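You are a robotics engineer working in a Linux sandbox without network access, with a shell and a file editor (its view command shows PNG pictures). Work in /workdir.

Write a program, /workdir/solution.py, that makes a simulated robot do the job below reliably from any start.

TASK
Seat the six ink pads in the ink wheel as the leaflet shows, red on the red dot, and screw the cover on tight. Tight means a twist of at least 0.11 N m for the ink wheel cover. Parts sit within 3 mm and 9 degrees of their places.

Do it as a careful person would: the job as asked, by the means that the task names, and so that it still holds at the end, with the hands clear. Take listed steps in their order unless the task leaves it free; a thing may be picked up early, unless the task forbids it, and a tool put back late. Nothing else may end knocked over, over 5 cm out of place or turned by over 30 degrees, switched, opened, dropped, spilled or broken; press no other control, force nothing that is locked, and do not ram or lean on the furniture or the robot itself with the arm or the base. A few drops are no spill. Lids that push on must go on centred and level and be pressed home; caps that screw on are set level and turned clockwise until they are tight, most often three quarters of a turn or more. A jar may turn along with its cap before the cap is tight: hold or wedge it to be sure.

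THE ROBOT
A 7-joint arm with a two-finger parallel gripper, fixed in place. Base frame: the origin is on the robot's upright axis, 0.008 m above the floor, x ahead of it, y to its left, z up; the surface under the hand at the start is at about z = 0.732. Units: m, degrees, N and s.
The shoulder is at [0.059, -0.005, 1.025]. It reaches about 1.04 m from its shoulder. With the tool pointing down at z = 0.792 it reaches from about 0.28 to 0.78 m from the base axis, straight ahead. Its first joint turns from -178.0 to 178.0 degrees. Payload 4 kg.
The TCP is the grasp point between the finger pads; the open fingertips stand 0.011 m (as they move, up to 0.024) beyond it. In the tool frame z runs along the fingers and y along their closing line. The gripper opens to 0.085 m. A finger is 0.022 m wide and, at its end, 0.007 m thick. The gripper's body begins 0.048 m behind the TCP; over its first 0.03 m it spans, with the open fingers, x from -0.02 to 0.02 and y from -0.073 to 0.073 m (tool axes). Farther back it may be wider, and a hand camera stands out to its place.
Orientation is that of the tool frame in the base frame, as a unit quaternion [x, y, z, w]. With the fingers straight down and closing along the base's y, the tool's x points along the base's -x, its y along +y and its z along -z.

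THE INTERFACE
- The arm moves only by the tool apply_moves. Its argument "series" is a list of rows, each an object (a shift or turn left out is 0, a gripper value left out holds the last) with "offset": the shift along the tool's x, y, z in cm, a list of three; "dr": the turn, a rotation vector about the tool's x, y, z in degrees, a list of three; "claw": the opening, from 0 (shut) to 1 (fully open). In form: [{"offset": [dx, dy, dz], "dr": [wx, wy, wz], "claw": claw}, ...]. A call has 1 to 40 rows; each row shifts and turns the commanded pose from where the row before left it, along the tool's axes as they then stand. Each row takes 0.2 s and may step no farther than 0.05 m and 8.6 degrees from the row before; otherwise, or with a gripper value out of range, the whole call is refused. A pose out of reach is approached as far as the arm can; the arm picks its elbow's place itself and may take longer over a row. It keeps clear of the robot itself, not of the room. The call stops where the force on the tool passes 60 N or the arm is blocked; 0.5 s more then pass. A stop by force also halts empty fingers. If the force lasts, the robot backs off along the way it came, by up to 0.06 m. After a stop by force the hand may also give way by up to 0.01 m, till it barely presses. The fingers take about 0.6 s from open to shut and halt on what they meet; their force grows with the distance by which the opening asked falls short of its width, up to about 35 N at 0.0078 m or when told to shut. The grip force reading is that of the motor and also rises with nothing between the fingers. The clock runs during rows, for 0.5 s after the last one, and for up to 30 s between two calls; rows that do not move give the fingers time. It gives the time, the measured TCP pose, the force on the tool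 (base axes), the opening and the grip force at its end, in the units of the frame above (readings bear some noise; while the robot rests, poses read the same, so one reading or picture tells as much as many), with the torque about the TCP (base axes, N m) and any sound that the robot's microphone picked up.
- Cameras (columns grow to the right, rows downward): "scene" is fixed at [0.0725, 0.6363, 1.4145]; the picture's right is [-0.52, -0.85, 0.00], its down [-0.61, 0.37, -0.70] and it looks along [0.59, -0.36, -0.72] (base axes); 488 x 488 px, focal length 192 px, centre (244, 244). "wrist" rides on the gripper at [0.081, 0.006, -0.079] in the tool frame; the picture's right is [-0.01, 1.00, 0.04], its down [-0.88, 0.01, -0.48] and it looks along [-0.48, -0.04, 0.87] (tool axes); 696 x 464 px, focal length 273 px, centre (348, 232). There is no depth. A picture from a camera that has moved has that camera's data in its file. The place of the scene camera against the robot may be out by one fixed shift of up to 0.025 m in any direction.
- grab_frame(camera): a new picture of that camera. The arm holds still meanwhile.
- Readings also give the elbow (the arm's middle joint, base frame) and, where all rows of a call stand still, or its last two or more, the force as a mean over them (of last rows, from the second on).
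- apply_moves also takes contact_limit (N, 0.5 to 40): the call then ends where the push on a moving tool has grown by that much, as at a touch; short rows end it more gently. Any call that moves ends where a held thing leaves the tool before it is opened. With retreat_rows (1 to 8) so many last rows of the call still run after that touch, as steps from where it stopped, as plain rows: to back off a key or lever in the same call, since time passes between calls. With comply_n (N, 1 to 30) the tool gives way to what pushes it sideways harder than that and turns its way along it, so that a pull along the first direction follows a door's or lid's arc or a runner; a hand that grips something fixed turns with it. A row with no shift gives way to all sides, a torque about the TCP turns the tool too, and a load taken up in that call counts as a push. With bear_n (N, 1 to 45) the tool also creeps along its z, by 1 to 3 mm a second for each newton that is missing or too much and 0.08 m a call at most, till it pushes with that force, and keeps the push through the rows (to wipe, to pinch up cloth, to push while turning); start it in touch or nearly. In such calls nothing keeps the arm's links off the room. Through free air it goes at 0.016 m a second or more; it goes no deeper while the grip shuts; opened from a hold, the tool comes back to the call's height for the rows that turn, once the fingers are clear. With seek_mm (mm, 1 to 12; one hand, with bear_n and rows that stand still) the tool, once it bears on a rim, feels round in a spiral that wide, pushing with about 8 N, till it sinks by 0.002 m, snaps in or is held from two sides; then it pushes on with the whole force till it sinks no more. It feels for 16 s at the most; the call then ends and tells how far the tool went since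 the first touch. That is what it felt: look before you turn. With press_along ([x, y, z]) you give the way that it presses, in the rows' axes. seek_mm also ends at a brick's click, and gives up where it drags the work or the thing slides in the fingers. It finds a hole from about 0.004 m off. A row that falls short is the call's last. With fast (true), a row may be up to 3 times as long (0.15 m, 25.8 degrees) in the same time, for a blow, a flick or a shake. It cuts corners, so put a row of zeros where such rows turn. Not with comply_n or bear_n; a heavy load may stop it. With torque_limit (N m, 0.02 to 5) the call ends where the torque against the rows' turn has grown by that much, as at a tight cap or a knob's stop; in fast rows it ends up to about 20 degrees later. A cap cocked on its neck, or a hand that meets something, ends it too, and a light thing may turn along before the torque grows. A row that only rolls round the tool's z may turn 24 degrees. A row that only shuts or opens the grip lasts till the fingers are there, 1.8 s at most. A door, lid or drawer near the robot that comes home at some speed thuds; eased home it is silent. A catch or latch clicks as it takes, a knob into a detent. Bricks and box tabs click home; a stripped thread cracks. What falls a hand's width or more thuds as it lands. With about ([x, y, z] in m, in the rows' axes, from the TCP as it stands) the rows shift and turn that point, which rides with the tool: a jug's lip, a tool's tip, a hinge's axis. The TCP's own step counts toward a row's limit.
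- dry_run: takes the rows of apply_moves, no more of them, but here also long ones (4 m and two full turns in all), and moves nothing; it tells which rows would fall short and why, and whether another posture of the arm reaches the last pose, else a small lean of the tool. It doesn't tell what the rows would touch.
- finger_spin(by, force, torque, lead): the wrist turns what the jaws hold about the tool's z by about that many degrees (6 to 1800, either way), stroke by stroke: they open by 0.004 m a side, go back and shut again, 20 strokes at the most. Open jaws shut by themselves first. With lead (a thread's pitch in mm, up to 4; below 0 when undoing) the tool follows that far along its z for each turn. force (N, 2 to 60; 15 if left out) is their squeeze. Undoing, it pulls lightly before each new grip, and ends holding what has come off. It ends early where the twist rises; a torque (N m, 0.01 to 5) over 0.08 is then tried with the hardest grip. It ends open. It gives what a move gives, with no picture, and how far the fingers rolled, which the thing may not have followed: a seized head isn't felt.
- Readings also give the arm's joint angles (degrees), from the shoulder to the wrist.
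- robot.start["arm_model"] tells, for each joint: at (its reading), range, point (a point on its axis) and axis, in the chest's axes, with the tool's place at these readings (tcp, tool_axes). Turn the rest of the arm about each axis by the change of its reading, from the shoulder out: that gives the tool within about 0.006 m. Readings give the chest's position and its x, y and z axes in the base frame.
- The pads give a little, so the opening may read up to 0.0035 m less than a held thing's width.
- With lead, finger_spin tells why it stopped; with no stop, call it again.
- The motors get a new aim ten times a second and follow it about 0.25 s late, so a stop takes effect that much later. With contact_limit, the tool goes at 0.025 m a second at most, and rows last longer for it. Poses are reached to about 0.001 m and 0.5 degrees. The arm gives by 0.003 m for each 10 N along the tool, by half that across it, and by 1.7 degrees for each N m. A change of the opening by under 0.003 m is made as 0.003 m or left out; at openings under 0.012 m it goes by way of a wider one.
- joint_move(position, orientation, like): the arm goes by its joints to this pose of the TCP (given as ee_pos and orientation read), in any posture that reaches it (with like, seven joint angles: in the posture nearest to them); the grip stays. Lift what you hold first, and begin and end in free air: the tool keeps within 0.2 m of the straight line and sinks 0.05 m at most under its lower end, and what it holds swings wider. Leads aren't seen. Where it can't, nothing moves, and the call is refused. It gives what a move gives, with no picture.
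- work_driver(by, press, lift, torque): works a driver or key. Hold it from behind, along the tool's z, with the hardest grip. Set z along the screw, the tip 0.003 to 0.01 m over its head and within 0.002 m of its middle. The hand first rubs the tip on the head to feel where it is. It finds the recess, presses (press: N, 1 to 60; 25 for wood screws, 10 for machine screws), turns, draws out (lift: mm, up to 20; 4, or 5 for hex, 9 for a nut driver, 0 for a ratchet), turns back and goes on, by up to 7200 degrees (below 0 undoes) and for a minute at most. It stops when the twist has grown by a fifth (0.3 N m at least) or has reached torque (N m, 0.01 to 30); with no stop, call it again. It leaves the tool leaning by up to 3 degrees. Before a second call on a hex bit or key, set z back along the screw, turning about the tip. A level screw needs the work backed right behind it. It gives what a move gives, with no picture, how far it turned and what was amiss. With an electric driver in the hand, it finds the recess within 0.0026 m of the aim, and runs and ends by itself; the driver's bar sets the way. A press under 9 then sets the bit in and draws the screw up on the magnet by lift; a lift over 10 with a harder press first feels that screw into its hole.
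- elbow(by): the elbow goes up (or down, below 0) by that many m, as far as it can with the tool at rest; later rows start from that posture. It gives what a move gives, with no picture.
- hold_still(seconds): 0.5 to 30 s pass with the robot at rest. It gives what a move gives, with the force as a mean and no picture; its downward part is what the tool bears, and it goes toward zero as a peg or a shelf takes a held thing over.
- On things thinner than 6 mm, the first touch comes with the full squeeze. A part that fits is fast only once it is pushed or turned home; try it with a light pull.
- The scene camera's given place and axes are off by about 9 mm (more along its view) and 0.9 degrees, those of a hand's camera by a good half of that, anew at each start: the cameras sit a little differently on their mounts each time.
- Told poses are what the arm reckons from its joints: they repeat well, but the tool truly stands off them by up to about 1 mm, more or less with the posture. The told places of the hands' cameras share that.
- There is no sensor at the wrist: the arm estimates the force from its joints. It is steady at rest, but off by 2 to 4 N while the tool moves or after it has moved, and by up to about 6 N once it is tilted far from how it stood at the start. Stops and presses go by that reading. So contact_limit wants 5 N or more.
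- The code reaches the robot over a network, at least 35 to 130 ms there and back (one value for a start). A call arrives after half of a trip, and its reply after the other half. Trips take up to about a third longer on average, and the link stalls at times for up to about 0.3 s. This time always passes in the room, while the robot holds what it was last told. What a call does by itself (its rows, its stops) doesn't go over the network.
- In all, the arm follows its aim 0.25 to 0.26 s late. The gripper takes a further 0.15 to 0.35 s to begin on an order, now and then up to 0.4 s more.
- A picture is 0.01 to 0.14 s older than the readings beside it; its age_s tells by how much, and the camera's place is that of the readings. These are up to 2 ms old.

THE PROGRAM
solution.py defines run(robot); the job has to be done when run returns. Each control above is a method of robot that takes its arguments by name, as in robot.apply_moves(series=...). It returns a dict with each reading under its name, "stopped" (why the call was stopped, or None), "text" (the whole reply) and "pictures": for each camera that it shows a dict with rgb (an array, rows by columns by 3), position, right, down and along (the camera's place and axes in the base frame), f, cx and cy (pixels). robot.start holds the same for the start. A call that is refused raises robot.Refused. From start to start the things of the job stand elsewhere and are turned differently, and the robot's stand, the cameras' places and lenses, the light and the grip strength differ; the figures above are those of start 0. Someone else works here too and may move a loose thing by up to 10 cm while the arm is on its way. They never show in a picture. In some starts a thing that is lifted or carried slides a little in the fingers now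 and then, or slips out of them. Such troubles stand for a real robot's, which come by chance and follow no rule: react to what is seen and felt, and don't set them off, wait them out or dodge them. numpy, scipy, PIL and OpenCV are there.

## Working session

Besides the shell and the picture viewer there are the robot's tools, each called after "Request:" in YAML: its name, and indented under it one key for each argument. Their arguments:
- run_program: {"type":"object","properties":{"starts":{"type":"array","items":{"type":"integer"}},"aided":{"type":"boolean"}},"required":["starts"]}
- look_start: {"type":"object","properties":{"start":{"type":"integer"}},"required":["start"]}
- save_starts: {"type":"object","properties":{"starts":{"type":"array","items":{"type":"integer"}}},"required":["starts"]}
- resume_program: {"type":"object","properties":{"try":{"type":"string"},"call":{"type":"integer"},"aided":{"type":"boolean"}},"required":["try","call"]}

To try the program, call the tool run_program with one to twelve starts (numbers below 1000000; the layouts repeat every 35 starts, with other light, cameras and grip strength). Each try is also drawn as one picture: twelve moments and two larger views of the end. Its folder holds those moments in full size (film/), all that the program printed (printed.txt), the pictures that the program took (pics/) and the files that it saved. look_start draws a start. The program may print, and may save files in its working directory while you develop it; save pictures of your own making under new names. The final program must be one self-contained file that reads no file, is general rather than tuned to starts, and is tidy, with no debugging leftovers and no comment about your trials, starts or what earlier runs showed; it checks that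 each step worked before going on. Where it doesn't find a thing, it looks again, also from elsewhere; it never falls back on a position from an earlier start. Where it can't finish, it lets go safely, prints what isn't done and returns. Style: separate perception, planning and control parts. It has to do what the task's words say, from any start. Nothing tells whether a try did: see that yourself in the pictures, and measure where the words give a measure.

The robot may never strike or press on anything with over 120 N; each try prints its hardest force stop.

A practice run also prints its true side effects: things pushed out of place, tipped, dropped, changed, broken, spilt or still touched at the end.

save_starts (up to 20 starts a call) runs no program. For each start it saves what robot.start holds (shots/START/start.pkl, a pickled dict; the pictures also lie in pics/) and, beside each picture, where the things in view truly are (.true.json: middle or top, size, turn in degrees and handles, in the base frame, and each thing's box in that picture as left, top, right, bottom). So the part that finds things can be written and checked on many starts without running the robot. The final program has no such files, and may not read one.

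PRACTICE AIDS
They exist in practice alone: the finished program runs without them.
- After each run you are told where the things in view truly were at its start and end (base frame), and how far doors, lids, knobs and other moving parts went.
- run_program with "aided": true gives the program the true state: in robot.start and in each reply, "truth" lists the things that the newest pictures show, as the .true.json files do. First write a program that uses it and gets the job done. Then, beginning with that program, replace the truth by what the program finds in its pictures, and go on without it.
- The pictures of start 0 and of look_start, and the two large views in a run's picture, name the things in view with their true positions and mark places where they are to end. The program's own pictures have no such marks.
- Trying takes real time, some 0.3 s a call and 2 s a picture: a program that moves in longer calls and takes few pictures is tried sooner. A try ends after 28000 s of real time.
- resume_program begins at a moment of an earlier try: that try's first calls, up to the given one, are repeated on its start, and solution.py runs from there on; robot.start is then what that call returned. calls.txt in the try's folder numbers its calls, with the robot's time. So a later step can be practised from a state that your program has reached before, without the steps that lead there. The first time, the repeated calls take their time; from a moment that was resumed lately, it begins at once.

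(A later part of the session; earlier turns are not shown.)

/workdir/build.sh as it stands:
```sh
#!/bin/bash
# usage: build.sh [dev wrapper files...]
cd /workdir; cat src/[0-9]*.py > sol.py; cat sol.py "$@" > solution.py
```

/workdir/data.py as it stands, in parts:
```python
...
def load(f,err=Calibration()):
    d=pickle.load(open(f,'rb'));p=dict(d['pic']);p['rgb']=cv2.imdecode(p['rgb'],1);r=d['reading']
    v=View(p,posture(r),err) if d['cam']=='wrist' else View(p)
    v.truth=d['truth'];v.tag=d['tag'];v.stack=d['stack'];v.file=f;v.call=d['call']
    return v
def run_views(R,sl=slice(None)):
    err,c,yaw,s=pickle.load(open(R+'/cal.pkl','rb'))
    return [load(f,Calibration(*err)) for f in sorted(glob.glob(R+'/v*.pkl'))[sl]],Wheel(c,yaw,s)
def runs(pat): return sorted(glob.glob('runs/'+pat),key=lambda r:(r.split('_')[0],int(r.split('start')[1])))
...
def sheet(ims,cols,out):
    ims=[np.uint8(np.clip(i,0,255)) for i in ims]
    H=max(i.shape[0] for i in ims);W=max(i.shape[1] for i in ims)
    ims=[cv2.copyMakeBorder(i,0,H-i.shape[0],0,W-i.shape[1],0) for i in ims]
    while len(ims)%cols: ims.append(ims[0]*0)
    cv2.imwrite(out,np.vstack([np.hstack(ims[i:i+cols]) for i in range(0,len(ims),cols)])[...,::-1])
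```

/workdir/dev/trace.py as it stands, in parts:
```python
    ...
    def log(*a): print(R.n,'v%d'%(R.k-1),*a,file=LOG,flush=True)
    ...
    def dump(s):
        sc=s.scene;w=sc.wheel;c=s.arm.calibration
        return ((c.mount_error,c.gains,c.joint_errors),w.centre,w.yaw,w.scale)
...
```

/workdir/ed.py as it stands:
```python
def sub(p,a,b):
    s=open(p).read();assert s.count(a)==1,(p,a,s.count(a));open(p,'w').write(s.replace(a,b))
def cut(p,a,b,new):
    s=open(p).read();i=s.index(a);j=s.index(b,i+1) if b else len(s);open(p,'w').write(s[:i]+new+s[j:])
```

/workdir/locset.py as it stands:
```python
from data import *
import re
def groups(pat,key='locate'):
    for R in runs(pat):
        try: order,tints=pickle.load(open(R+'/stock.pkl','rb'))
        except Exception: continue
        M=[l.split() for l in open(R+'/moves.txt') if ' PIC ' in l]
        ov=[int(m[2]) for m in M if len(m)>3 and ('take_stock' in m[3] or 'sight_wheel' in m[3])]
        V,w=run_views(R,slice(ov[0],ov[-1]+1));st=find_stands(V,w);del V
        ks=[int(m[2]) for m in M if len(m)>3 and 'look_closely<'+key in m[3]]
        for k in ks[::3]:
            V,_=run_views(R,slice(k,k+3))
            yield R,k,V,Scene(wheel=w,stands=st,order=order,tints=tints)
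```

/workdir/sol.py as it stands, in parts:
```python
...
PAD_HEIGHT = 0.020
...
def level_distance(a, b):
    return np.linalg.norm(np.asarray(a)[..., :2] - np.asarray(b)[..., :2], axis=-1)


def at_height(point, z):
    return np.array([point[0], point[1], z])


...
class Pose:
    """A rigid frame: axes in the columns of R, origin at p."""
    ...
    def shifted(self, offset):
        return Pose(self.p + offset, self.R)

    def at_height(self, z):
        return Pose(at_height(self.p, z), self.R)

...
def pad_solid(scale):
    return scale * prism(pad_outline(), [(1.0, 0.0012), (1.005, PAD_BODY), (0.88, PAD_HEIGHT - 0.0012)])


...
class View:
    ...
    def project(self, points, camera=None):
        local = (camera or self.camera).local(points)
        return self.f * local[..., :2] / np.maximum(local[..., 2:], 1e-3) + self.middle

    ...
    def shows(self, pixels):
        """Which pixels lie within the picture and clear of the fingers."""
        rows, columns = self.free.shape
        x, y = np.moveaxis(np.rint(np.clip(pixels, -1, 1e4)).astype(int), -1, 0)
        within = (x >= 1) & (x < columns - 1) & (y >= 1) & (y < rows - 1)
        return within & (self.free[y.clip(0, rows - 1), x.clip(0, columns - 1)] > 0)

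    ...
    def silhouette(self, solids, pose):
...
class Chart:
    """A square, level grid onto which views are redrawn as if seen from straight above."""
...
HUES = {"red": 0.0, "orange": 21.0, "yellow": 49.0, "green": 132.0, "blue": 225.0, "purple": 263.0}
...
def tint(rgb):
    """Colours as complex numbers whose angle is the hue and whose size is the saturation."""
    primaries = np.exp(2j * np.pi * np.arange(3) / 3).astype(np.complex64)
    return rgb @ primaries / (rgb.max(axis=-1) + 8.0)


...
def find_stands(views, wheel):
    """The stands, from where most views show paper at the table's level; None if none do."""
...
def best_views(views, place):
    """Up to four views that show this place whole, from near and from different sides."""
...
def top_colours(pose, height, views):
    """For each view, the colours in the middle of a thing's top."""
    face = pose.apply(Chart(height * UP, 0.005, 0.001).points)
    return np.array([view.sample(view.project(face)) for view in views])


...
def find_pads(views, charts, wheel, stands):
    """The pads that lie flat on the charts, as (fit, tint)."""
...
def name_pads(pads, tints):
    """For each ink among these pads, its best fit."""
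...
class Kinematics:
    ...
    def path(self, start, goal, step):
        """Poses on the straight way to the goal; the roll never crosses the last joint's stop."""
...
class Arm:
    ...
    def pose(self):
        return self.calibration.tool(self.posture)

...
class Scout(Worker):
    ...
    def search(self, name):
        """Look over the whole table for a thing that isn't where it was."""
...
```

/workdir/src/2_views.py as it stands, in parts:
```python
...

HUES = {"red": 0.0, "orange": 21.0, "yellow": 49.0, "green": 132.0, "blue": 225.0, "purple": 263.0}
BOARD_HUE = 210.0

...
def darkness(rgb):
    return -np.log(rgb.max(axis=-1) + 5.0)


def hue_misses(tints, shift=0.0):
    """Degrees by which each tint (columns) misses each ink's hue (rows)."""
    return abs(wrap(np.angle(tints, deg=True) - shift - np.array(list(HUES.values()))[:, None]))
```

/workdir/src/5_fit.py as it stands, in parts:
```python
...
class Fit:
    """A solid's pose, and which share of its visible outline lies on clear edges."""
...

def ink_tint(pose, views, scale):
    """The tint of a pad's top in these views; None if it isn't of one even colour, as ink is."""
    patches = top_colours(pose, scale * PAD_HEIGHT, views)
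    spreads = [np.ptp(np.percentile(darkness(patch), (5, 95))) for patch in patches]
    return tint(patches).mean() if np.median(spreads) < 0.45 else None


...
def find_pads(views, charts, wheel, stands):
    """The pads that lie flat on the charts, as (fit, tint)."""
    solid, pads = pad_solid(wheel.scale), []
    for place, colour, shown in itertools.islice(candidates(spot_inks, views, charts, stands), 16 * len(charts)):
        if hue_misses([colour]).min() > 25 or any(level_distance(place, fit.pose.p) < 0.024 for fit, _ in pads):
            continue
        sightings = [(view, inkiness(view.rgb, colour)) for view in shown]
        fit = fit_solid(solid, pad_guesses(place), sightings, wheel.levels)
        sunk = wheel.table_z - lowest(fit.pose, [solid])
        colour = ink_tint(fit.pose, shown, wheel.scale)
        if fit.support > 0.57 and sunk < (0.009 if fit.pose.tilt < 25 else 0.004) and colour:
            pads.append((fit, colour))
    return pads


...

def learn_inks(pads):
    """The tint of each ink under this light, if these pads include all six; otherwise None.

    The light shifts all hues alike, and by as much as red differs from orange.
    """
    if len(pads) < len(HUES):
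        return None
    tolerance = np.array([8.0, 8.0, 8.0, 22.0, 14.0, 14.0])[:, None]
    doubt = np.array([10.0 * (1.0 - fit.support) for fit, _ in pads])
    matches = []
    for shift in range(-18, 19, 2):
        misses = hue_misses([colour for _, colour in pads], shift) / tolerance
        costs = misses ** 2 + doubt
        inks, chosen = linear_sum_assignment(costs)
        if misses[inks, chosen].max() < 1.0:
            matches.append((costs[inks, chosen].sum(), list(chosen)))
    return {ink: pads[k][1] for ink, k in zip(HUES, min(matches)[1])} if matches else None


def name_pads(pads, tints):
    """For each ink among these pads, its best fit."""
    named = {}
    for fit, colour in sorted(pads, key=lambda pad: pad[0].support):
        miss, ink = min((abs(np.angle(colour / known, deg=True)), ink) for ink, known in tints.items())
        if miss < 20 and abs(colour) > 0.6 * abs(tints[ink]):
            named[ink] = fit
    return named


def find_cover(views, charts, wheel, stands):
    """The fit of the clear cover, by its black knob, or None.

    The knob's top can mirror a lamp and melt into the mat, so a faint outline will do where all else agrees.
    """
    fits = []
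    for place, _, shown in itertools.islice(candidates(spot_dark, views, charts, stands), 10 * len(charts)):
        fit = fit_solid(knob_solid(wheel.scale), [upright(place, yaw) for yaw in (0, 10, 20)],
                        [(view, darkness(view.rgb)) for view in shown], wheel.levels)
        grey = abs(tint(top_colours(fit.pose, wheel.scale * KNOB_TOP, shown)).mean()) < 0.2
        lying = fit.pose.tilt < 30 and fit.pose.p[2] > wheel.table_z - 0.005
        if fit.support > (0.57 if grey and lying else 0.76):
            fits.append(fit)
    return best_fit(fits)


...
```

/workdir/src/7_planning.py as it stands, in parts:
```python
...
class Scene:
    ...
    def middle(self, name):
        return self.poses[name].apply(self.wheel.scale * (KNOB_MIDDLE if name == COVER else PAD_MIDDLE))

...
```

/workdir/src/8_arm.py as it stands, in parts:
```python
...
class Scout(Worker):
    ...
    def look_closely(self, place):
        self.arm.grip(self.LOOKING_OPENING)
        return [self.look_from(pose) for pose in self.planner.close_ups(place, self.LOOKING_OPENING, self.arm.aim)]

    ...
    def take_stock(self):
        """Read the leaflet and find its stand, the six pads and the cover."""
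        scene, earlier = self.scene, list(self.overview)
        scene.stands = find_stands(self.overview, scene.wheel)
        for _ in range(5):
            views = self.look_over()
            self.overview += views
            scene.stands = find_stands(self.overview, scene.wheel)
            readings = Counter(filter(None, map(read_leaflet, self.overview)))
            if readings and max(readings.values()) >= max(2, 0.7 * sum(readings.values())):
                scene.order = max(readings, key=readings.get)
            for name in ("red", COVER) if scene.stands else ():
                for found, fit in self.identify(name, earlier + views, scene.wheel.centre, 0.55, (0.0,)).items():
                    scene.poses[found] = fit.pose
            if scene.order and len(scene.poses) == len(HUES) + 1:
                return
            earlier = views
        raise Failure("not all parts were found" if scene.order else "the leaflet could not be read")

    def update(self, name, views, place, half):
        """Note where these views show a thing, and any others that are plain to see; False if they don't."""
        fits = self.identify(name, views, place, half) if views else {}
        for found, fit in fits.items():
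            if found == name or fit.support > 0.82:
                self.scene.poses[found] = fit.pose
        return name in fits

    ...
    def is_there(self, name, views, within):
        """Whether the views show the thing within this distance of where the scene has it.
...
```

```bash
cd /workdir && cat > t.py <<'EOF'
from locset import *
for R in runs('024*')+runs('019*'):
    try: o,t=pickle.load(open(R+'/stock.pkl','rb'))
    except Exception: continue
    print(R[5:],*['%s %.2f/%d'%(k[:2],abs(v),np.angle(v,deg=True)) for k,v in t.items()])
for R,k,V,sc in groups('024_start76'):
    if V[0].tag!='yellow': continue
    w=sc.wheel;place=np.array([.426,.248,.75])
    P=find_pads(V,[Chart(at_height(place,w.mat_z+.009+r),.15,.002) for r in (0,.014,.028)],w,sc.stands)
    for f,c in P: print(f.pose.p,f.pose.tilt,f.support,abs(c),np.angle(c,deg=True))
    f=name_pads(P,sc.tints)['yellow']
    for v in V:
        m=v.silhouette([pad_solid(w.scale)],f.pose);ring=cv2.dilate(m,np.ones((21,21)))-cv2.dilate(m,np.ones((7,7)))
        a=tint(v.rgb[cv2.erode(m,np.ones((5,5)))>0]);b=tint(v.rgb[ring>0]);print(np.percentile(abs(a),[10,50,90]),np.angle(a.mean(),deg=True),np.percentile(abs(b),[10,50,90]),np.angle(b.mean(),deg=True))
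    break
V,w=run_views(R,slice(3,18))
for v in V:
    c=tint(top_colours(f.pose,w.scale*PAD_HEIGHT,[v])).mean();print(v.file[-7:-4],v in best_views(V,place),'%.2f %d'%(abs(c),np.angle(c,deg=True)),end=' | ')
ims=[]
for v in V:
    c=v.project(place).astype(int)
    if v.shows(c): ims.append(cv2.resize(cv2.getRectSubPix(np.uint8(v.rgb),(70,70),tuple(map(float,c))),None,fx=2,fy=2))
sheet(ims,8,'t.png')
EOF
python t.py
```

```text
024_start38 re 0.52/-9 or 0.55/12 ye 0.57/45 gr 0.38/125 bl 0.52/-137 pu 0.35/-104
024_start70 re 0.49/-3 or 0.43/14 ye 0.54/47 gr 0.31/132 bl 0.46/-134 pu 0.36/-99
024_start71 re 0.59/12 or 0.60/28 ye 0.57/56 gr 0.26/148 bl 0.45/-129 pu 0.36/-95
024_start72 re 0.57/-9 or 0.46/8 ye 0.60/45 gr 0.40/123 bl 0.48/-138 pu 0.39/-103
024_start73 re 0.56/3 or 0.60/22 ye 0.65/51 gr 0.33/136 bl 0.51/-132 pu 0.33/-99
024_start74 re 0.49/2 or 0.60/22 ye 0.63/51 gr 0.29/138 bl 0.50/-131 pu 0.40/-96
024_start75 re 0.57/4 or 0.62/22 ye 0.65/51 gr 0.37/135 bl 0.50/-131 pu 0.37/-95
024_start76 re 0.57/-13 or 0.55/7 ye 0.25/36 gr 0.38/123 bl 0.48/-138 pu 0.43/-104
024_start77 re 0.60/10 or 0.60/26 ye 0.64/54 gr 0.31/140 bl 0.50/-130 pu 0.36/-93
024_start78 re 0.51/0 or 0.49/18 ye 0.49/50 gr 0.28/137 bl 0.49/-134 pu 0.36/-100
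024_start79 re 0.44/-11 or 0.40/7 ye 0.52/44 gr 0.34/124 bl 0.46/-137 pu 0.27/-102
024_start80 re 0.56/-12 or 0.56/9 ye 0.62/43 gr 0.40/122 bl 0.50/-136 pu 0.44/-101
019_start35 re 0.65/5 or 0.63/22 ye 0.75/52 gr 0.42/136 bl 0.55/-132 pu 0.41/-96
019_start36 re 0.51/11 or 0.57/28 ye 0.59/56 gr 0.25/152 bl 0.47/-128 pu 0.35/-94
019_start38 re 0.52/-9 or 0.55/12 ye 0.57/45 gr 0.38/126 bl 0.52/-137 pu 0.35/-104
019_start39 re 0.58/4 or 0.62/23 ye 0.73/53 gr 0.33/142 bl 0.53/-131 pu 0.42/-96
019_start40 re 0.59/10 or 0.72/28 ye 0.74/54 gr 0.33/144 bl 0.53/-128 pu 0.39/-94
019_start41 re 0.55/0 or 0.58/20 ye 0.59/50 gr 0.32/139 bl 0.45/-131 pu 0.39/-100
019_start42 re 0.57/8 or 0.60/26 ye 0.63/55 gr 0.32/146 bl 0.47/-129 pu 0.37/-96
019_start52 re 0.41/-14 or 0.47/8 ye 0.42/42 gr 0.29/127 bl 0.46/-138 pu 0.36/-103
019_start65 re 0.54/-12 or 0.57/9 ye 0.56/43 gr 0.25/127 bl 0.52/-137 pu 0.32/-102
019_start68 re 0.55/7 or 0.50/23 ye 0.62/53 gr 0.23/142 bl 0.41/-129 pu 0.34/-94
019_start69 re 0.44/-6 or 0.55/15 ye 0.52/47 gr 0.30/129 bl 0.49/-136 pu 0.38/-101
[0.425 0.253 0.741] 4.4635182660075624e-07 0.8811953837770851 0.6271982 41.823658
[0.425 0.253 0.741] 4.411490502808988e-07 0.8929811650532437 0.6272273 41.827286
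[0.595 0.628 0.67 ] 40.939568 [0.362 0.377 0.392] 38.111874
[0.54  0.624 0.666] 40.831783 [0.325 0.343 0.356] 37.89388
[0.597 0.641 0.676] 40.647305 [0.376 0.393 0.416] 37.87927
003 False 0.00 0 | 004 False 0.59 43 | 005 False 0.08 27 | 006 True 0.64 43 | 007 False 0.62 43 | 008 True 0.53 43 | 009 False 0.06 46 | 010 False 0.54 42 | 011 False 0.00 0 | 012 True 0.62 43 | 013 True 0.66 43 | 014 False 0.00 0 | 015 False 0.00 0 | 016 False 0.00 0 | 017 False 0.11 44 | 
```

```bash
cd /workdir && cat > stock_set.py <<'EOF'
from data import *
import sys,re
from multiprocessing import Pool
def work(R):
    try:
        M=[l.split() for l in open(R+'/moves.txt') if ' PIC ' in l]
        ov=[int(m[2]) for m in M if len(m)>3 and ('take_stock' in m[3] or 'sight_wheel' in m[3])]
        V,w=run_views(R,slice(ov[0],ov[-1]+1));V=[v for v in V if v.posture]
    except Exception as e: return R,None,None
    st=find_stands(V,w)
    P=find_pads(V,[Chart(at_height(w.centre,w.mat_z+.009*w.scale),.55,.003)],w,st)
    loc={}
    for l in open(R+'/log.txt'):
        m=re.search(r'locate (\w+) \[(.*?)\]',l)
        if m: loc.setdefault(m[1],np.array(m[2].split(),float)/1000)
    return R,[(f.pose.p,f.pose.R,f.support,c) for f,c in P],loc
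if __name__=='__main__':
    cv2.setNumThreads(1)
    S=pickle.load(open('stock_set.pkl','rb')) if os.path.exists('stock_set.pkl') else {}
    for R,P,loc in Pool(2).map(work,[R for p in sys.argv[1:] for R in runs(p) if R not in S],1):
        if P: S[R]=(P,loc)
    pickle.dump(S,open('stock_set.pkl','wb'));print(len(S))
EOF
time python stock_set.py '024*' '023*' '022_start4[45]' '019*' '018*' '016*' '015*' '014*'
cat > t.py <<'EOF'
from data import *
S=pickle.load(open('stock_set.pkl','rb'));T={k:[] for k in HUES}
for R,(P,loc) in S.items():
    row={};false=[]
    for p,_,s,c in P:
        n=min(loc,key=lambda k:level_distance(loc[k],p),default=None)
        if n in HUES and level_distance(loc[n],p)<.012: row[n]=(np.angle(c,deg=True)%360 if n not in('red','orange') else np.angle(c,deg=True),abs(c),s)
        else: false.append('%.2f/%d s%.2f'%(abs(c),np.angle(c,deg=True),s))
    if false and len(row)>=2: print(R[5:],len(row),*false,sep=' | ')
    if 'red' in row:
        for n in row: T[n].append((row['red'][0],*row[n]))
for n,a in T.items():
    a=np.array(a);k=np.polyfit(a[:,0],a[:,1],1);r=a[:,1]-np.polyval(k,a[:,0]);print(n,len(a),k.round(2),'res',r.min().round(1),r.max().round(1),'sat',np.percentile(a[:,2],[0,10,50,100]).round(2),'sup',np.percentile(a[:,3],[0,10,50]).round(2))
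EOF
python t.py
```

```text
63
024_start70 | 6 | 0.40/42 s0.59
024_start76 | 2 | 0.48/-138 s0.89 | 0.38/123 s0.78 | 0.43/-104 s0.91 | 0.61/43 s0.77 | 0.25/36 s0.76
019_start38 | 3 | 0.52/-137 s0.67 | 0.35/-104 s0.92 | 0.38/126 s0.83
018_start32 | 5 | 0.56/-7 s0.95
016_start1 | 5 | 0.51/45 s0.92
016_start18 | 5 | 0.45/-136 s0.92
016_start22 | 5 | 0.46/45 s0.89
red 62 [1. 0.] res -0.0 0.0 sat [0.41 0.45 0.55 0.66] sup [0.76 0.87 0.92]
orange 62 [ 0.81 18.9 ] res -3.0 1.9 sat [0.41 0.45 0.56 0.72] sup [0.67 0.86 0.92]
yellow 59 [ 0.49 50.08] res -1.8 1.7 sat [0.42 0.51 0.61 0.78] sup [0.76 0.82 0.87]
green 60 [  0.83 135.19] res -8.2 7.7 sat [0.2  0.25 0.33 0.42] sup [0.66 0.76 0.85]
blue 59 [  0.39 226.4 ] res -1.8 2.0 sat [0.41 0.45 0.49 0.57] sup [0.69 0.76 0.86]
purple 60 [  0.39 261.31] res -2.4 3.7 sat [0.27 0.3  0.37 0.46] sup [0.84 0.9  0.93]
real	2m9.409s
user	3m58.712s
sys	0m2.485s
```

```bash
cd /workdir && python - <<'EOF'
from ed import *
sub('src/2_views.py','''HUES = {"red": 0.0, "orange": 21.0, "yellow": 49.0, "green": 132.0, "blue": 225.0, "purple": 263.0}
''','''# Each ink's hue and saturation, and the share of a shift of all colours that its hue follows.
INKS = {"red": (0, 0.55, 1.0), "orange": (19, 0.55, 0.8), "yellow": (50, 0.6, 0.5),
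        "green": (135, 0.3, 0.8), "blue": (226, 0.48, 0.4), "purple": (261, 0.35, 0.4)}
''')
cut('src/2_views.py','def hue_misses(',None,'''def ink_tints(shift=0.0):
    hues, saturations, shares = np.transpose(list(INKS.values()))
    return saturations * np.exp(1j * np.radians(hues + shares * shift))


def hue_misses(tints, shift=0.0):
    """Degrees by which each tint (columns) misses each ink's hue (rows)."""
    return abs(np.angle(tints / ink_tints(shift)[:, None], deg=True))


''')
sub('src/5_fit.py','''    """The tint of a pad's top in these views; None if it isn't of one even colour, as ink is."""
    patches = top_colours(pose, scale * PAD_HEIGHT, views)
    spreads = [np.ptp(np.percentile(darkness(patch), (5, 95))) for patch in patches]
    return tint(patches).mean() if np.median(spreads) < 0.45 else None
''','''    """The tint of a pad's top in these views; None if it isn't of one strong, even colour, as ink is."""
    patches = top_colours(pose, scale * PAD_HEIGHT, views)
    colour = tint(patches).mean()
    even = np.median([np.ptp(np.percentile(darkness(patch), (5, 95))) for patch in patches]) < 0.45
    strong = abs(colour / ink_tints()[hue_misses([colour]).argmin()]) > 0.56
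    return colour if even and strong else None
''')
sub('src/5_fit.py','def ink_tint(','def top_tint(');sub('src/5_fit.py','colour = ink_tint(','colour = top_tint(')
cut('src/5_fit.py','def learn_inks(','def find_cover(','''def learn_inks(pads):
    """The tint of each ink, if these pads include all six; otherwise None.

    All hues may be shifted together, by as much as red differs from orange. A lamp's sheen only ever pales an ink.
    """
    if len(pads) < len(INKS):
        return None
    tolerance = np.array([7.0, 7.0, 7.0, 20.0, 12.0, 12.0])[:, None]
    colours = np.array([colour for _, colour in pads])
    doubt = np.array([10.0 * (1.0 - fit.support) for fit, _ in pads])
    matches = []
    for shift in range(-22, 23, 2):
        misses = hue_misses(colours, shift) / tolerance
        costs = misses ** 2 + doubt
        inks, chosen = linear_sum_assignment(costs)
        if misses[inks, chosen].max() < 1.0:
            matches.append((costs[inks, chosen].sum(), list(chosen)))
    if not matches:
        return None
    colours = colours[min(matches)[1]]
    return dict(zip(INKS, colours * np.maximum(0.9 * abs(ink_tints() / colours), 1.0)))


def name_pads(pads, tints):
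    """For each ink among these pads, its best fit."""
    named = {}
    for fit, colour in sorted(pads, key=lambda pad: pad[0].support):
        miss, ink = min((abs(np.angle(colour / known, deg=True)), ink) for ink, known in tints.items())
        if miss < 20:
            named[ink] = fit
    return named


''')
sub('src/8_arm.py','''        for _ in range(5):
            place = scene.middle(name)
            views = self.look_closely(place)
            if not self.update(name, views, place, 0.15):
                self.search(name)
            elif level_distance(scene.middle(name), place) < 0.02 and self.is_there(name, views[-1:], 0.002):
''','''        for repeats in range(5):
            place = scene.middle(name)
            views = self.look_closely(place)
            if not self.update(name, views, place, 0.15):
                self.search(name)
                continue
            shift = level_distance(scene.middle(name), place)
            if (repeats and shift < 0.001) or (shift < 0.02 and self.is_there(name, views[-1:], 0.002)):
''')
EOF
sed -i 's/\bHUES\b/INKS/g' src/*.py t.py; sed -n 219p src/7_planning.py; ./build.sh dev/rec.py dev/trace.py
cat > t1.py <<'EOF'
from data import *
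S=pickle.load(open('stock_set.pkl','rb'));bad=0
for R,(P,loc) in S.items():
    pads=[(Fit(Pose(p,M),s),c) for p,M,s,c in P]
    t=learn_inks(pads)
    if not t: print(R,'none',len(P));continue
    N=name_pads(pads,t)
    for n in loc:
        if n in INKS and level_distance(N[n].pose.p,loc[n])>.012: print(R,n,N[n].pose.p,loc[n])
    if '76' in R: print({k:(round(abs(v),2),round(np.angle(v,deg=True))) for k,v in t.items()})
EOF
python t1.py
```

```text
            stops = [start, start.shifted(detour * away), goal.shifted(detour * away), goal] if detour else [start, goal]
{'red': (np.float64(0.57), -14), 'orange': (np.float64(0.55), 8), 'yellow': (np.float64(0.61), 43), 'green': (np.float64(0.38), 123), 'blue': (np.float64(0.48), -138), 'purple': (np.float64(0.43), -104)}
runs/018_start32 red [0.595 0.203 0.748] [0.57  0.255 0.   ]
runs/016_start1 yellow [0.509 0.074 0.745] [ 0.469  0.114 -0.006]
runs/016_start18 blue [ 0.376 -0.041  0.75 ] [ 0.461 -0.048 -0.006]
runs/016_start22 yellow [0.444 0.104 0.75 ] [ 0.436  0.176 -0.006]
```

```bash
cd /workdir && python - <<'EOF'
from ed import *
sub('src/7_planning.py','''            stops = [start, start.shifted(detour * away), goal.shifted(detour * away), goal] if detour else [start, goal]
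''','''            stops = [start, *(end.shifted(detour * away) for end in (start, goal) if detour), goal]
''')
EOF
./build.sh dev/rec.py dev/trace.py && python -c "import solution" && cp sol.py versions/v025.py
```

```text
(no output)
```

Request:
run_program:
  starts: [76,81,82,83,84,85,86,87,88,89,90,91]

```text
start 76: the program ran to its end; ended at 600 s after 298 calls; force stops 0; side effects: none; picture: runs/025_start76/film.png
truly, at the start (base frame, m): ink wheel base middle [0.618, 0.304, 0.769], turned -70.0 degrees; petal ink pad middle [0.618, 0.094, 0.757], turned 31.0 degrees; petal ink pad middle [0.72, 0.155, 0.757], turned 131.0 degrees; petal ink pad middle [0.426, 0.248, 0.75], turned 10.0 degrees; petal ink pad middle [0.492, 0.058, 0.755], turned 63.0 degrees; petal ink pad middle [0.737, 0.02, 0.757], turned -120.0 degrees; petal ink pad middle [0.608, 0.052, 0.757], turned 7.0 degrees; ink wheel cover middle [0.62, 0.494, 0.77], turned 104.0 degrees; letter o block middle [0.542, 0.0, 0.763], turned -79.0 degrees; letter t block middle [0.549, -0.054, 0.763], turned -74.0 degrees; letter k block middle [0.602, 0.007, 0.763], turned -90.0 degrees; heart block middle [0.608, -0.048, 0.763], turned -86.0 degrees; letter e block middle [0.661, 0.014, 0.763], turned -81.0 degrees; letter y block middle [0.667, -0.041, 0.763], turned -77.0 degrees; thumb nut middle [0.728, -0.019, 0.754], turned 97.0 degrees; type holder middle [0.619, -0.231, 0.765], turned -83.0 degrees
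truly, at the end (base frame, m): ink wheel base middle [0.618, 0.304, 0.769], turned -70.0 degrees; petal ink pad middle [0.663, 0.32, 0.769], turned -70.0 degrees; petal ink pad middle [0.655, 0.273, 0.769], turned -131.0 degrees; petal ink pad middle [0.609, 0.258, 0.769], turned 170.0 degrees; petal ink pad middle [0.574, 0.288, 0.769], turned 110.0 degrees; petal ink pad middle [0.582, 0.335, 0.769], turned 50.0 degrees; petal ink pad middle [0.626, 0.351, 0.769], turned -10.0 degrees; ink wheel cover middle [0.618, 0.304, 0.782], turned 87.0 degrees; project board middle [0.599, 0.33, 0.744], turned -83.0 degrees; ink wheel leaflet middle [0.872, 0.362, 0.874], turned -84.0 degrees; letter e block middle [0.661, 0.014, 0.763], turned -81.0 degrees; letter k block middle [0.602, 0.007, 0.763], turned -90.0 degrees; letter o block middle [0.542, 0.0, 0.763], turned -79.0 degrees; thumb nut middle [0.728, -0.019, 0.754], turned 97.0 degrees; letter y block middle [0.667, -0.041, 0.763], turned -77.0 degrees; heart block middle [0.608, -0.048, 0.763], turned -86.0 degrees
Done: clockwise from the red dot sit red, orange, yellow, blue, green, purple, and the cover is tight.

start 81: the program ran to its end; ended at 608 s after 322 calls; force stops 0; side effects: none; picture: runs/025_start81/film.png
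truly, at the start (base frame, m): ink wheel base middle [0.604, 0.207, 0.769], turned -101.0 degrees; petal ink pad middle [0.576, -0.037, 0.755], turned 122.0 degrees; petal ink pad middle [0.732, 0.087, 0.756], turned 104.0 degrees; petal ink pad middle [0.461, 0.188, 0.752], turned 114.0 degrees; petal ink pad middle [0.573, 0.092, 0.758], turned 172.0 degrees; petal ink pad middle [0.466, 0.055, 0.755], turned -18.0 degrees; petal ink pad middle [0.763, -0.04, 0.752], turned -107.0 degrees; ink wheel cover middle [0.632, 0.402, 0.771], turned 74.0 degrees; project board middle [0.605, 0.232, 0.745], turned -92.0 degrees
truly, at the end (base frame, m): ink wheel base middle [0.604, 0.208, 0.769], turned -101.0 degrees; petal ink pad middle [0.65, 0.199, 0.769], turned -100.0 degrees; petal ink pad middle [0.619, 0.164, 0.769], turned -161.0 degrees; petal ink pad middle [0.575, 0.173, 0.769], turned 139.0 degrees; petal ink pad middle [0.559, 0.216, 0.769], turned 79.0 degrees; petal ink pad middle [0.589, 0.252, 0.769], turned 20.0 degrees; petal ink pad middle [0.634, 0.243, 0.769], turned -40.0 degrees; ink wheel cover middle [0.604, 0.208, 0.782], turned -131.0 degrees; project board middle [0.605, 0.232, 0.745], turned -92.0 degrees; ink wheel leaflet middle [0.886, 0.23, 0.881], turned -93.0 degrees; letter k block middle [0.56, -0.101, 0.764], turned -99.0 degrees; letter e block middle [0.616, -0.103, 0.764], turned -90.0 degrees; letter o block middle [0.503, -0.099, 0.764], turned -88.0 degrees; thumb nut middle [0.674, -0.143, 0.754], turned 88.0 degrees; heart block middle [0.558, -0.153, 0.764], turned -95.0 degrees; letter y block middle [0.614, -0.155, 0.764], turned -86.0 degrees
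Done: clockwise from the red dot sit red, orange, yellow, purple, blue, green, and the cover is tight.

start 82: the program ran to its end; ended at 551 s after 268 calls; force stops 0; side effects: none; picture: runs/025_start82/film.png
truly, at the start (base frame, m): ink wheel base middle [0.282, -0.59, 0.773], turned 180.0 degrees; petal ink pad middle [0.062, -0.517, 0.762], turned 64.0 degrees; petal ink pad middle [0.17, -0.689, 0.762], turned 83.0 degrees; petal ink pad middle [0.129, -0.54, 0.762], turned 158.0 degrees; petal ink pad middle [0.158, -0.471, 0.762], turned 15.0 degrees; ink wheel cover middle [0.532, -0.578, 0.775], turned 160.0 degrees; project board middle [0.308, -0.581, 0.749], turned 177.0 degrees
truly, at the end (base frame, m): ink wheel base middle [0.282, -0.59, 0.773], turned 180.0 degrees; petal ink pad middle [0.283, -0.636, 0.773], turned -180.0 degrees; petal ink pad middle [0.242, -0.613, 0.773], turned 121.0 degrees; petal ink pad middle [0.242, -0.567, 0.773], turned 60.0 degrees; petal ink pad middle [0.282, -0.544, 0.773], turned 0.0 degrees; petal ink pad middle [0.323, -0.567, 0.773], turned -60.0 degrees; petal ink pad middle [0.322, -0.613, 0.773], turned -121.0 degrees; ink wheel cover middle [0.282, -0.59, 0.787], turned -125.0 degrees; project board middle [0.308, -0.581, 0.749], turned 177.0 degrees; ink wheel leaflet middle [0.295, -0.849, 0.888], turned 177.0 degrees; letter e block middle [-0.02, -0.589, 0.768], turned 179.0 degrees; letter o block middle [-0.015, -0.473, 0.768], turned -179.0 degrees; heart block middle [-0.071, -0.529, 0.768], turned 174.0 degrees; letter y block middle [-0.073, -0.587, 0.768], turned -177.0 degrees; thumb nut middle [-0.062, -0.649, 0.759], turned -3.0 degrees; letter t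 block middle [-0.068, -0.471, 0.768], turned -174.0 degrees
Done: clockwise from the red dot sit red, orange, yellow, green, purple, blue, and the cover is tight.

start 83: the program ran to its end; ended at 177 s after 106 calls; force stops 0; side effects: none; picture: runs/025_start83/film.png
truly, at the start (base frame, m): ink wheel base middle [0.609, 0.132, 0.771], turned -92.0 degrees; petal ink pad middle [0.598, -0.077, 0.759], turned 156.0 degrees; petal ink pad middle [0.774, -0.137, 0.752], turned -30.0 degrees; petal ink pad middle [0.517, -0.089, 0.759], turned 46.0 degrees; petal ink pad middle [0.5, 0.176, 0.759], turned -33.0 degrees; petal ink pad middle [0.666, -0.177, 0.759], turned 110.0 degrees; petal ink pad middle [0.622, -0.015, 0.759], turned 31.0 degrees; ink wheel cover middle [0.664, 0.373, 0.773], turned -17.0 degrees; project board middle [0.624, 0.146, 0.745], turned -96.0 degrees
truly, at the end (base frame, m): ink wheel base middle [0.609, 0.132, 0.771], turned -92.0 degrees; petal ink pad middle [0.598, -0.077, 0.759], turned 156.0 degrees; petal ink pad middle [0.774, -0.137, 0.752], turned -30.0 degrees; petal ink pad middle [0.517, -0.089, 0.759], turned 46.0 degrees; petal ink pad middle [0.5, 0.176, 0.759], turned -33.0 degrees; petal ink pad middle [0.666, -0.177, 0.759], turned 110.0 degrees; petal ink pad middle [0.622, -0.015, 0.759], turned 31.0 degrees; ink wheel cover middle [0.664, 0.373, 0.773], turned -17.0 degrees; letter o block middle [0.497, -0.17, 0.764], turned -92.0 degrees; letter t block middle [0.491, -0.223, 0.764], turned -87.0 degrees; letter k block middle [0.555, -0.176, 0.764], turned -103.0 degrees; heart block middle [0.549, -0.229, 0.764], turned -99.0 degrees; letter e block middle [0.612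, -0.182, 0.764], turned -94.0 degrees; letter y block middle [0.607, -0.235, 0.764], turned -90.0 degrees; thumb nut middle [0.669, -0.227, 0.754], turned 84.0 degrees; project board middle [0.624, 0.146, 0.745], turned -96.0 degrees
Stopped: the leaflet could not be read. Not done: seating the red pad, seating the orange pad, seating the yellow pad, seating the green pad, seating the blue pad, seating the purple pad, screwing the cover on tight.

start 84: the program ran to its end; ended at 616 s after 300 calls; force stops 0; side effects: none; picture: runs/025_start84/film.png
truly, at the start (base frame, m): ink wheel base middle [0.658, 0.23, 0.778], turned -72.0 degrees; petal ink pad middle [0.663, -0.008, 0.765], turned 102.0 degrees; petal ink pad middle [0.843, -0.001, 0.758], turned -30.0 degrees; petal ink pad middle [0.421, 0.033, 0.758], turned -31.0 degrees; petal ink pad middle [0.733, 0.058, 0.765], turned -103.0 degrees; petal ink pad middle [0.679, 0.056, 0.765], turned -109.0 degrees; petal ink pad middle [0.491, 0.189, 0.758], turned -86.0 degrees; ink wheel cover middle [0.627, 0.445, 0.779], turned -143.0 degrees; letter o block middle [0.585, -0.092, 0.77], turned -80.0 degrees; letter t block middle [0.591, -0.146, 0.77], turned -75.0 degrees; letter k block middle [0.644, -0.085, 0.77], turned -91.0 degrees; heart block middle [0.65, -0.139, 0.77], turned -87.0 degrees; letter e block middle [0.703, -0.079, 0.77], turned -82.0 degrees
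truly, at the end (base frame, m): ink wheel base middle [0.658, 0.23, 0.778], turned -72.0 degrees; petal ink pad middle [0.707, 0.246, 0.778], turned -72.0 degrees; petal ink pad middle [0.697, 0.194, 0.778], turned -132.0 degrees; petal ink pad middle [0.647, 0.179, 0.778], turned 169.0 degrees; petal ink pad middle [0.609, 0.214, 0.778], turned 108.0 degrees; petal ink pad middle [0.619, 0.265, 0.778], turned 48.0 degrees; petal ink pad middle [0.669, 0.281, 0.778], turned -12.0 degrees; ink wheel cover middle [0.658, 0.23, 0.793], turned -56.0 degrees; project board middle [0.643, 0.239, 0.751], turned -84.0 degrees; ink wheel leaflet middle [0.905, 0.308, 0.879], turned -83.0 degrees; letter k block middle [0.644, -0.085, 0.77], turned -91.0 degrees; letter e block middle [0.703, -0.079, 0.77], turned -82.0 degrees; letter o block middle [0.585, -0.092, 0.77], turned -80.0 degrees; thumb nut middle [0.769, -0.111, 0.76], turned 96.0 degrees; heart block middle [0.65, -0.139, 0.77], turned -87.0 degrees; letter y block middle [0.709, -0.133, 0.77], turned -78.0 degrees
Done: clockwise from the red dot sit red, orange, yellow, green, purple, blue, and the cover is tight.

start 85: the program ran to its end; ended at 581 s after 286 calls; force stops 0; side effects: none; picture: runs/025_start85/film.png
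truly, at the start (base frame, m): ink wheel base middle [0.608, 0.301, 0.771], turned -84.0 degrees; petal ink pad middle [0.703, 0.007, 0.756], turned -32.0 degrees; petal ink pad middle [0.475, 0.03, 0.753], turned -127.0 degrees; petal ink pad middle [0.465, 0.319, 0.753], turned 25.0 degrees; petal ink pad middle [0.748, 0.12, 0.759], turned 24.0 degrees; petal ink pad middle [0.632, 0.174, 0.759], turned 145.0 degrees; ink wheel cover middle [0.625, 0.525, 0.773], turned 62.0 degrees; letter o block middle [0.544, -0.042, 0.764], turned -84.0 degrees; letter t block middle [0.545, -0.093, 0.764], turned -79.0 degrees; letter k block middle [0.599, -0.041, 0.764], turned -95.0 degrees; heart block middle [0.601, -0.092, 0.764], turned -91.0 degrees; letter e block middle [0.655, -0.039, 0.764], turned -86.0 degrees; letter y block middle [0.656, -0.09, 0.764], turned -82.0 degrees; thumb nut middle [0.714, -0.075, 0.754], turned 92.0 degrees; type holder middle [0.596, -0.263, 0.765], turned -88.0 degrees
truly, at the end (base frame, m): ink wheel base middle [0.608, 0.301, 0.771], turned -84.0 degrees; petal ink pad middle [0.658, 0.306, 0.771], turned -84.0 degrees; petal ink pad middle [0.637, 0.261, 0.771], turned -144.0 degrees; petal ink pad middle [0.587, 0.254, 0.771], turned 155.0 degrees; petal ink pad middle [0.557, 0.296, 0.771], turned 96.0 degrees; petal ink pad middle [0.578, 0.341, 0.771], turned 36.0 degrees; petal ink pad middle [0.628, 0.347, 0.771], turned -24.0 degrees; ink wheel cover middle [0.608, 0.301, 0.786], turned 159.0 degrees; project board middle [0.633, 0.315, 0.746], turned -86.0 degrees; ink wheel leaflet middle [0.914, 0.279, 0.879], turned -87.0 degrees; letter k block middle [0.599, -0.041, 0.764], turned -95.0 degrees; letter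 o block middle [0.544, -0.042, 0.764], turned -84.0 degrees; letter e block middle [0.655, -0.039, 0.764], turned -86.0 degrees; heart block middle [0.601, -0.092, 0.764], turned -91.0 degrees; letter t block middle [0.545, -0.093, 0.764], turned -79.0 degrees; letter y block middle [0.656, -0.09, 0.764], turned -82.0 degrees
Done: clockwise from the red dot sit red, orange, yellow, blue, purple, green, and the cover is tight.

start 86: the program ran to its end; ended at 585 s after 309 calls; force stops 0; side effects: none; picture: runs/025_start86/film.png
truly, at the start (base frame, m): ink wheel base middle [0.193, -0.569, 0.776], turned -166.0 degrees; petal ink pad middle [-0.074, -0.654, 0.763], turned 168.0 degrees; petal ink pad middle [-0.01, -0.682, 0.763], turned 144.0 degrees; petal ink pad middle [-0.052, -0.551, 0.763], turned -29.0 degrees; petal ink pad middle [0.082, -0.666, 0.763], turned -15.0 degrees; petal ink pad middle [0.092, -0.454, 0.763], turned 81.0 degrees; petal ink pad middle [0.043, -0.511, 0.763], turned -86.0 degrees; ink wheel cover middle [0.383, -0.566, 0.777], turned -159.0 degrees; letter o block middle [-0.173, -0.464, 0.768], turned -178.0 degrees; letter k block middle [-0.175, -0.522, 0.768], turned 171.0 degrees; letter e block middle [-0.176, -0.579, 0.768], turned -180.0 degrees; project board middle [0.18, -0.577, 0.749], turned 175.0 degrees; ink wheel leaflet middle [0.169, -0.834, 0.869], turned 177.0 degrees
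truly, at the end (base frame, m): ink wheel base middle [0.193, -0.569, 0.776], turned -166.0 degrees; petal ink pad middle [0.206, -0.619, 0.776], turned -165.0 degrees; petal ink pad middle [0.155, -0.606, 0.776], turned 134.0 degrees; petal ink pad middle [0.142, -0.555, 0.776], turned 74.0 degrees; petal ink pad middle [0.18, -0.518, 0.776], turned 14.0 degrees; petal ink pad middle [0.23, -0.533, 0.776], turned -47.0 degrees; petal ink pad middle [0.243, -0.583, 0.776], turned -105.0 degrees; ink wheel cover middle [0.193, -0.569, 0.791], turned -58.0 degrees; project board middle [0.18, -0.577, 0.749], turned 175.0 degrees; ink wheel leaflet middle [0.169, -0.834, 0.869], turned 177.0 degrees
Done: clockwise from the red dot sit red, orange, yellow, purple, green, blue, and the cover is tight.

start 87: the program ran to its end; ended at 626 s after 311 calls; force stops 0; side effects: none; picture: runs/025_start87/film.png
truly, at the start (base frame, m): ink wheel base middle [0.37, -0.589, 0.776], turned 163.0 degrees; petal ink pad middle [0.133, -0.572, 0.76], turned -4.0 degrees; petal ink pad middle [0.122, -0.688, 0.761], turned -9.0 degrees; petal ink pad middle [0.288, -0.35, 0.756], turned -127.0 degrees; petal ink pad middle [0.216, -0.587, 0.763], turned 109.0 degrees; petal ink pad middle [0.219, -0.667, 0.763], turned -95.0 degrees; petal ink pad middle [0.369, -0.468, 0.763], turned 85.0 degrees; ink wheel cover middle [0.633, -0.591, 0.777], turned 117.0 degrees; type holder middle [-0.151, -0.527, 0.77], turned 179.0 degrees; letter t block middle [0.028, -0.481, 0.768], turned -172.0 degrees; heart block middle [0.028, -0.539, 0.768], turned 176.0 degrees; letter o block middle [0.082, -0.481, 0.768], turned -177.0 degrees; project board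 middle [-0.151, -0.571, 0.749], turned 179.0 degrees; letter k block middle [0.081, -0.539, 0.768], turned 172.0 degrees; letter y block middle [0.027, -0.596, 0.768], turned -175.0 degrees; clamp frame middle [-0.152, -0.643, 0.767], turned 179.0 degrees
truly, at the end (base frame, m): ink wheel base middle [0.37, -0.589, 0.776], turned 163.0 degrees; petal ink pad middle [0.355, -0.638, 0.776], turned 163.0 degrees; petal ink pad middle [0.32, -0.601, 0.776], turned 103.0 degrees; petal ink pad middle [0.335, -0.551, 0.776], turned 43.0 degrees; petal ink pad middle [0.386, -0.539, 0.776], turned -17.0 degrees; petal ink pad middle [0.421, -0.578, 0.776], turned -77.0 degrees; petal ink pad middle [0.406, -0.628, 0.776], turned -137.0 degrees; ink wheel cover middle [0.37, -0.589, 0.791], turned -113.0 degrees; project board middle [0.409, -0.577, 0.749], turned 179.0 degrees; ink wheel leaflet middle [0.405, -0.86, 0.881], turned -179.0 degrees
Done: clockwise from the red dot sit red, orange, yellow, green, purple, blue, and the cover is tight.

start 88: the program ran to its end; ended at 623 s after 319 calls; force stops 0; side effects: none; picture: runs/025_start88/film.png
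truly, at the start (base frame, m): ink wheel base middle [0.601, 0.185, 0.78], turned -103.0 degrees; petal ink pad middle [0.601, 0.024, 0.767], turned -159.0 degrees; petal ink pad middle [0.651, -0.122, 0.764], turned -82.0 degrees; petal ink pad middle [0.479, -0.032, 0.763], turned -49.0 degrees; petal ink pad middle [0.732, 0.156, 0.767], turned 71.0 degrees; petal ink pad middle [0.38, -0.037, 0.76], turned 138.0 degrees; petal ink pad middle [0.723, -0.083, 0.765], turned -103.0 degrees; ink wheel cover middle [0.581, 0.384, 0.781], turned 0.0 degrees; project board middle [0.607, 0.176, 0.753], turned -87.0 degrees; letter o block middle [0.534, -0.177, 0.772], turned -82.0 degrees
truly, at the end (base frame, m): ink wheel base middle [0.601, 0.185, 0.78], turned -103.0 degrees; petal ink pad middle [0.652, 0.173, 0.78], turned -103.0 degrees; petal ink pad middle [0.616, 0.134, 0.78], turned -163.0 degrees; petal ink pad middle [0.565, 0.146, 0.78], turned 137.0 degrees; petal ink pad middle [0.55, 0.197, 0.78], turned 77.0 degrees; petal ink pad middle [0.586, 0.235, 0.78], turned 17.0 degrees; petal ink pad middle [0.637, 0.223, 0.78], turned -45.0 degrees; ink wheel cover middle [0.601, 0.185, 0.795], turned -146.0 degrees; project board middle [0.607, 0.176, 0.753], turned -87.0 degrees; ink wheel leaflet middle [0.875, 0.165, 0.875], turned -90.0 degrees; letter k block middle [0.59, -0.173, 0.772], turned -93.0 degrees; letter e block middle [0.646, -0.168, 0.772], turned -84.0 degrees; letter o block middle [0.534, -0.177, 0.772], turned -82.0 degrees; heart block middle [0.594, -0.224, 0.772], turned -89.0 degrees; letter y block middle [0.649, -0.22, 0.772], turned -80.0 degrees; letter t block middle [0.538, -0.228, 0.772], turned -77.0 degrees
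Done: clockwise from the red dot sit red, orange, yellow, purple, blue, green, and the cover is tight.

start 89: the program ran to its end; ended at 534 s after 268 calls; force stops 0; side effects: none; picture: runs/025_start89/film.png
truly, at the start (base frame, m): ink wheel base middle [0.591, 0.259, 0.776], turned -82.0 degrees; petal ink pad middle [0.582, -0.026, 0.761], turned 177.0 degrees; petal ink pad middle [0.736, 0.039, 0.761], turned 136.0 degrees; petal ink pad middle [0.479, 0.101, 0.764], turned -105.0 degrees; petal ink pad middle [0.612, 0.059, 0.764], turned -103.0 degrees; petal ink pad middle [0.426, 0.224, 0.758], turned 128.0 degrees; petal ink pad middle [0.678, -0.032, 0.764], turned -177.0 degrees; ink wheel cover middle [0.652, 0.423, 0.778], turned 83.0 degrees; project board middle [0.616, 0.254, 0.751], turned -94.0 degrees
truly, at the end (base frame, m): ink wheel base middle [0.591, 0.259, 0.776], turned -82.0 degrees; petal ink pad middle [0.641, 0.265, 0.776], turned -82.0 degrees; petal ink pad middle [0.622, 0.218, 0.776], turned -142.0 degrees; petal ink pad middle [0.572, 0.211, 0.776], turned 158.0 degrees; petal ink pad middle [0.54, 0.251, 0.776], turned 99.0 degrees; petal ink pad middle [0.56, 0.298, 0.776], turned 37.0 degrees; petal ink pad middle [0.61, 0.305, 0.776], turned -22.0 degrees; ink wheel cover middle [0.591, 0.259, 0.791], turned 74.0 degrees; project board middle [0.616, 0.254, 0.751], turned -94.0 degrees; ink wheel leaflet middle [0.886, 0.237, 0.882], turned -95.0 degrees; letter k block middle [0.558, -0.074, 0.769], turned -101.0 degrees; letter o block middle [0.501, -0.07, 0.769], turned -90.0 degrees; letter e block middle [0.614, -0.078, 0.769], turned -92.0 degrees; heart block middle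 [0.554, -0.126, 0.769], turned -97.0 degrees; letter t block middle [0.497, -0.122, 0.769], turned -85.0 degrees; letter y block middle [0.611, -0.131, 0.769], turned -88.0 degrees
Done: clockwise from the red dot sit red, orange, yellow, purple, blue, green, and the cover is tight.

start 90: the program ran to its end; ended at 712 s after 352 calls; force stops 0; side effects: none; picture: runs/025_start90/film.png
truly, at the start (base frame, m): ink wheel base middle [0.582, 0.257, 0.769], turned -110.0 degrees; petal ink pad middle [0.727, 0.139, 0.757], turned 100.0 degrees; petal ink pad middle [0.719, 0.192, 0.757], turned 164.0 degrees; petal ink pad middle [0.366, 0.071, 0.75], turned -136.0 degrees; petal ink pad middle [0.409, 0.252, 0.75], turned 153.0 degrees; petal ink pad middle [0.599, 0.064, 0.757], turned 179.0 degrees; petal ink pad middle [0.695, -0.036, 0.757], turned 114.0 degrees; ink wheel cover middle [0.63, 0.439, 0.771], turned -98.0 degrees; project board middle [0.602, 0.277, 0.743], turned -91.0 degrees
truly, at the end (base frame, m): ink wheel base middle [0.582, 0.257, 0.769], turned -110.0 degrees; petal ink pad middle [0.63, 0.239, 0.769], turned -110.0 degrees; petal ink pad middle [0.591, 0.206, 0.769], turned -171.0 degrees; petal ink pad middle [0.543, 0.224, 0.769], turned 129.0 degrees; petal ink pad middle [0.534, 0.275, 0.769], turned 68.0 degrees; petal ink pad middle [0.574, 0.308, 0.769], turned 10.0 degrees; petal ink pad middle [0.622, 0.289, 0.769], turned -51.0 degrees; ink wheel cover middle [0.582, 0.257, 0.784], turned 3.0 degrees; project board middle [0.603, 0.277, 0.743], turned -91.0 degrees; ink wheel leaflet middle [0.874, 0.146, 0.863], turned -88.0 degrees; letter k block middle [0.564, -0.05, 0.762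], turned -98.0 degrees; letter o block middle [0.506, -0.049, 0.762], turned -87.0 degrees; letter e block middle [0.622, -0.051, 0.762], turned -89.0 degrees; heart block middle [0.563, -0.103, 0.762], turned -94.0 degrees; letter t block middle [0.505, -0.103, 0.762], turned -82.0 degrees; letter y block middle [0.622, -0.104, 0.762], turned -85.0 degrees
Trying again to seat the blue pad: the blue pad is not where it was.
Trying again to seat the green pad: stopped in row 10: the held thing left the tool; the commanded pose is now the measured one.
Done: clockwise from the red dot sit red, orange, yellow, blue, purple, green, and the cover is tight.

start 91: the program ran to its end; ended at 546 s after 279 calls; force stops 0; side effects: none; picture: runs/025_start91/film.png
truly, at the start (base frame, m): ink wheel base middle [0.364, -0.576, 0.763], turned 173.0 degrees; petal ink pad middle [0.16, -0.507, 0.751], turned -20.0 degrees; petal ink pad middle [0.079, -0.693, 0.751], turned 55.0 degrees; petal ink pad middle [0.264, -0.414, 0.745], turned 13.0 degrees; petal ink pad middle [0.158, -0.569, 0.751], turned 35.0 degrees; petal ink pad middle [0.315, -0.68, 0.751], turned -69.0 degrees; petal ink pad middle [0.112, -0.643, 0.751], turned 78.0 degrees; ink wheel cover middle [0.631, -0.612, 0.764], turned -109.0 degrees; letter t block middle [0.027, -0.474, 0.757], turned -173.0 degrees; heart block middle [0.025, -0.533, 0.757], turned 175.0 degrees; letter o block middle [0.081, -0.476, 0.757], turned -178.0 degrees; letter k block middle [0.079, -0.535, 0.757], turned 171.0 degrees; letter y block middle [0.023, -0.592, 0.757], turned -176.0 degrees; type holder middle [-0.156, -0.517, 0.759], turned 178.0 degrees; letter e block middle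 [0.077, -0.593, 0.757], turned -180.0 degrees; project board middle [-0.158, -0.561, 0.738], turned 178.0 degrees
truly, at the end (base frame, m): ink wheel base middle [0.364, -0.576, 0.763], turned 173.0 degrees; petal ink pad middle [0.358, -0.623, 0.763], turned 173.0 degrees; petal ink pad middle [0.321, -0.594, 0.763], turned 112.0 degrees; petal ink pad middle [0.326, -0.548, 0.763], turned 53.0 degrees; petal ink pad middle [0.37, -0.529, 0.763], turned -7.0 degrees; petal ink pad middle [0.408, -0.558, 0.763], turned -67.0 degrees; petal ink pad middle [0.402, -0.604, 0.763], turned -127.0 degrees; ink wheel cover middle [0.364, -0.576, 0.776], turned 75.0 degrees; project board middle [0.402, -0.58, 0.738], turned 178.0 degrees; ink wheel leaflet middle [0.356, -0.868, 0.86], turned -179.0 degrees; letter k block middle [0.079, -0.535, 0.757], turned 171.0 degrees; letter e block middle [0.077, -0.593, 0.757], turned -180.0 degrees; letter o block middle [0.081, -0.476, 0.757], turned -178.0 degrees; heart block middle [0.025, -0.533, 0.757], turned 175.0 degrees; letter y block middle [0.023, -0.592, 0.757], turned -176.0 degrees; letter t block middle [0.027, -0.474, 0.757], turned -173.0 degrees
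Done: clockwise from the red dot sit red, orange, yellow, purple, blue, green, and the cover is tight.
```

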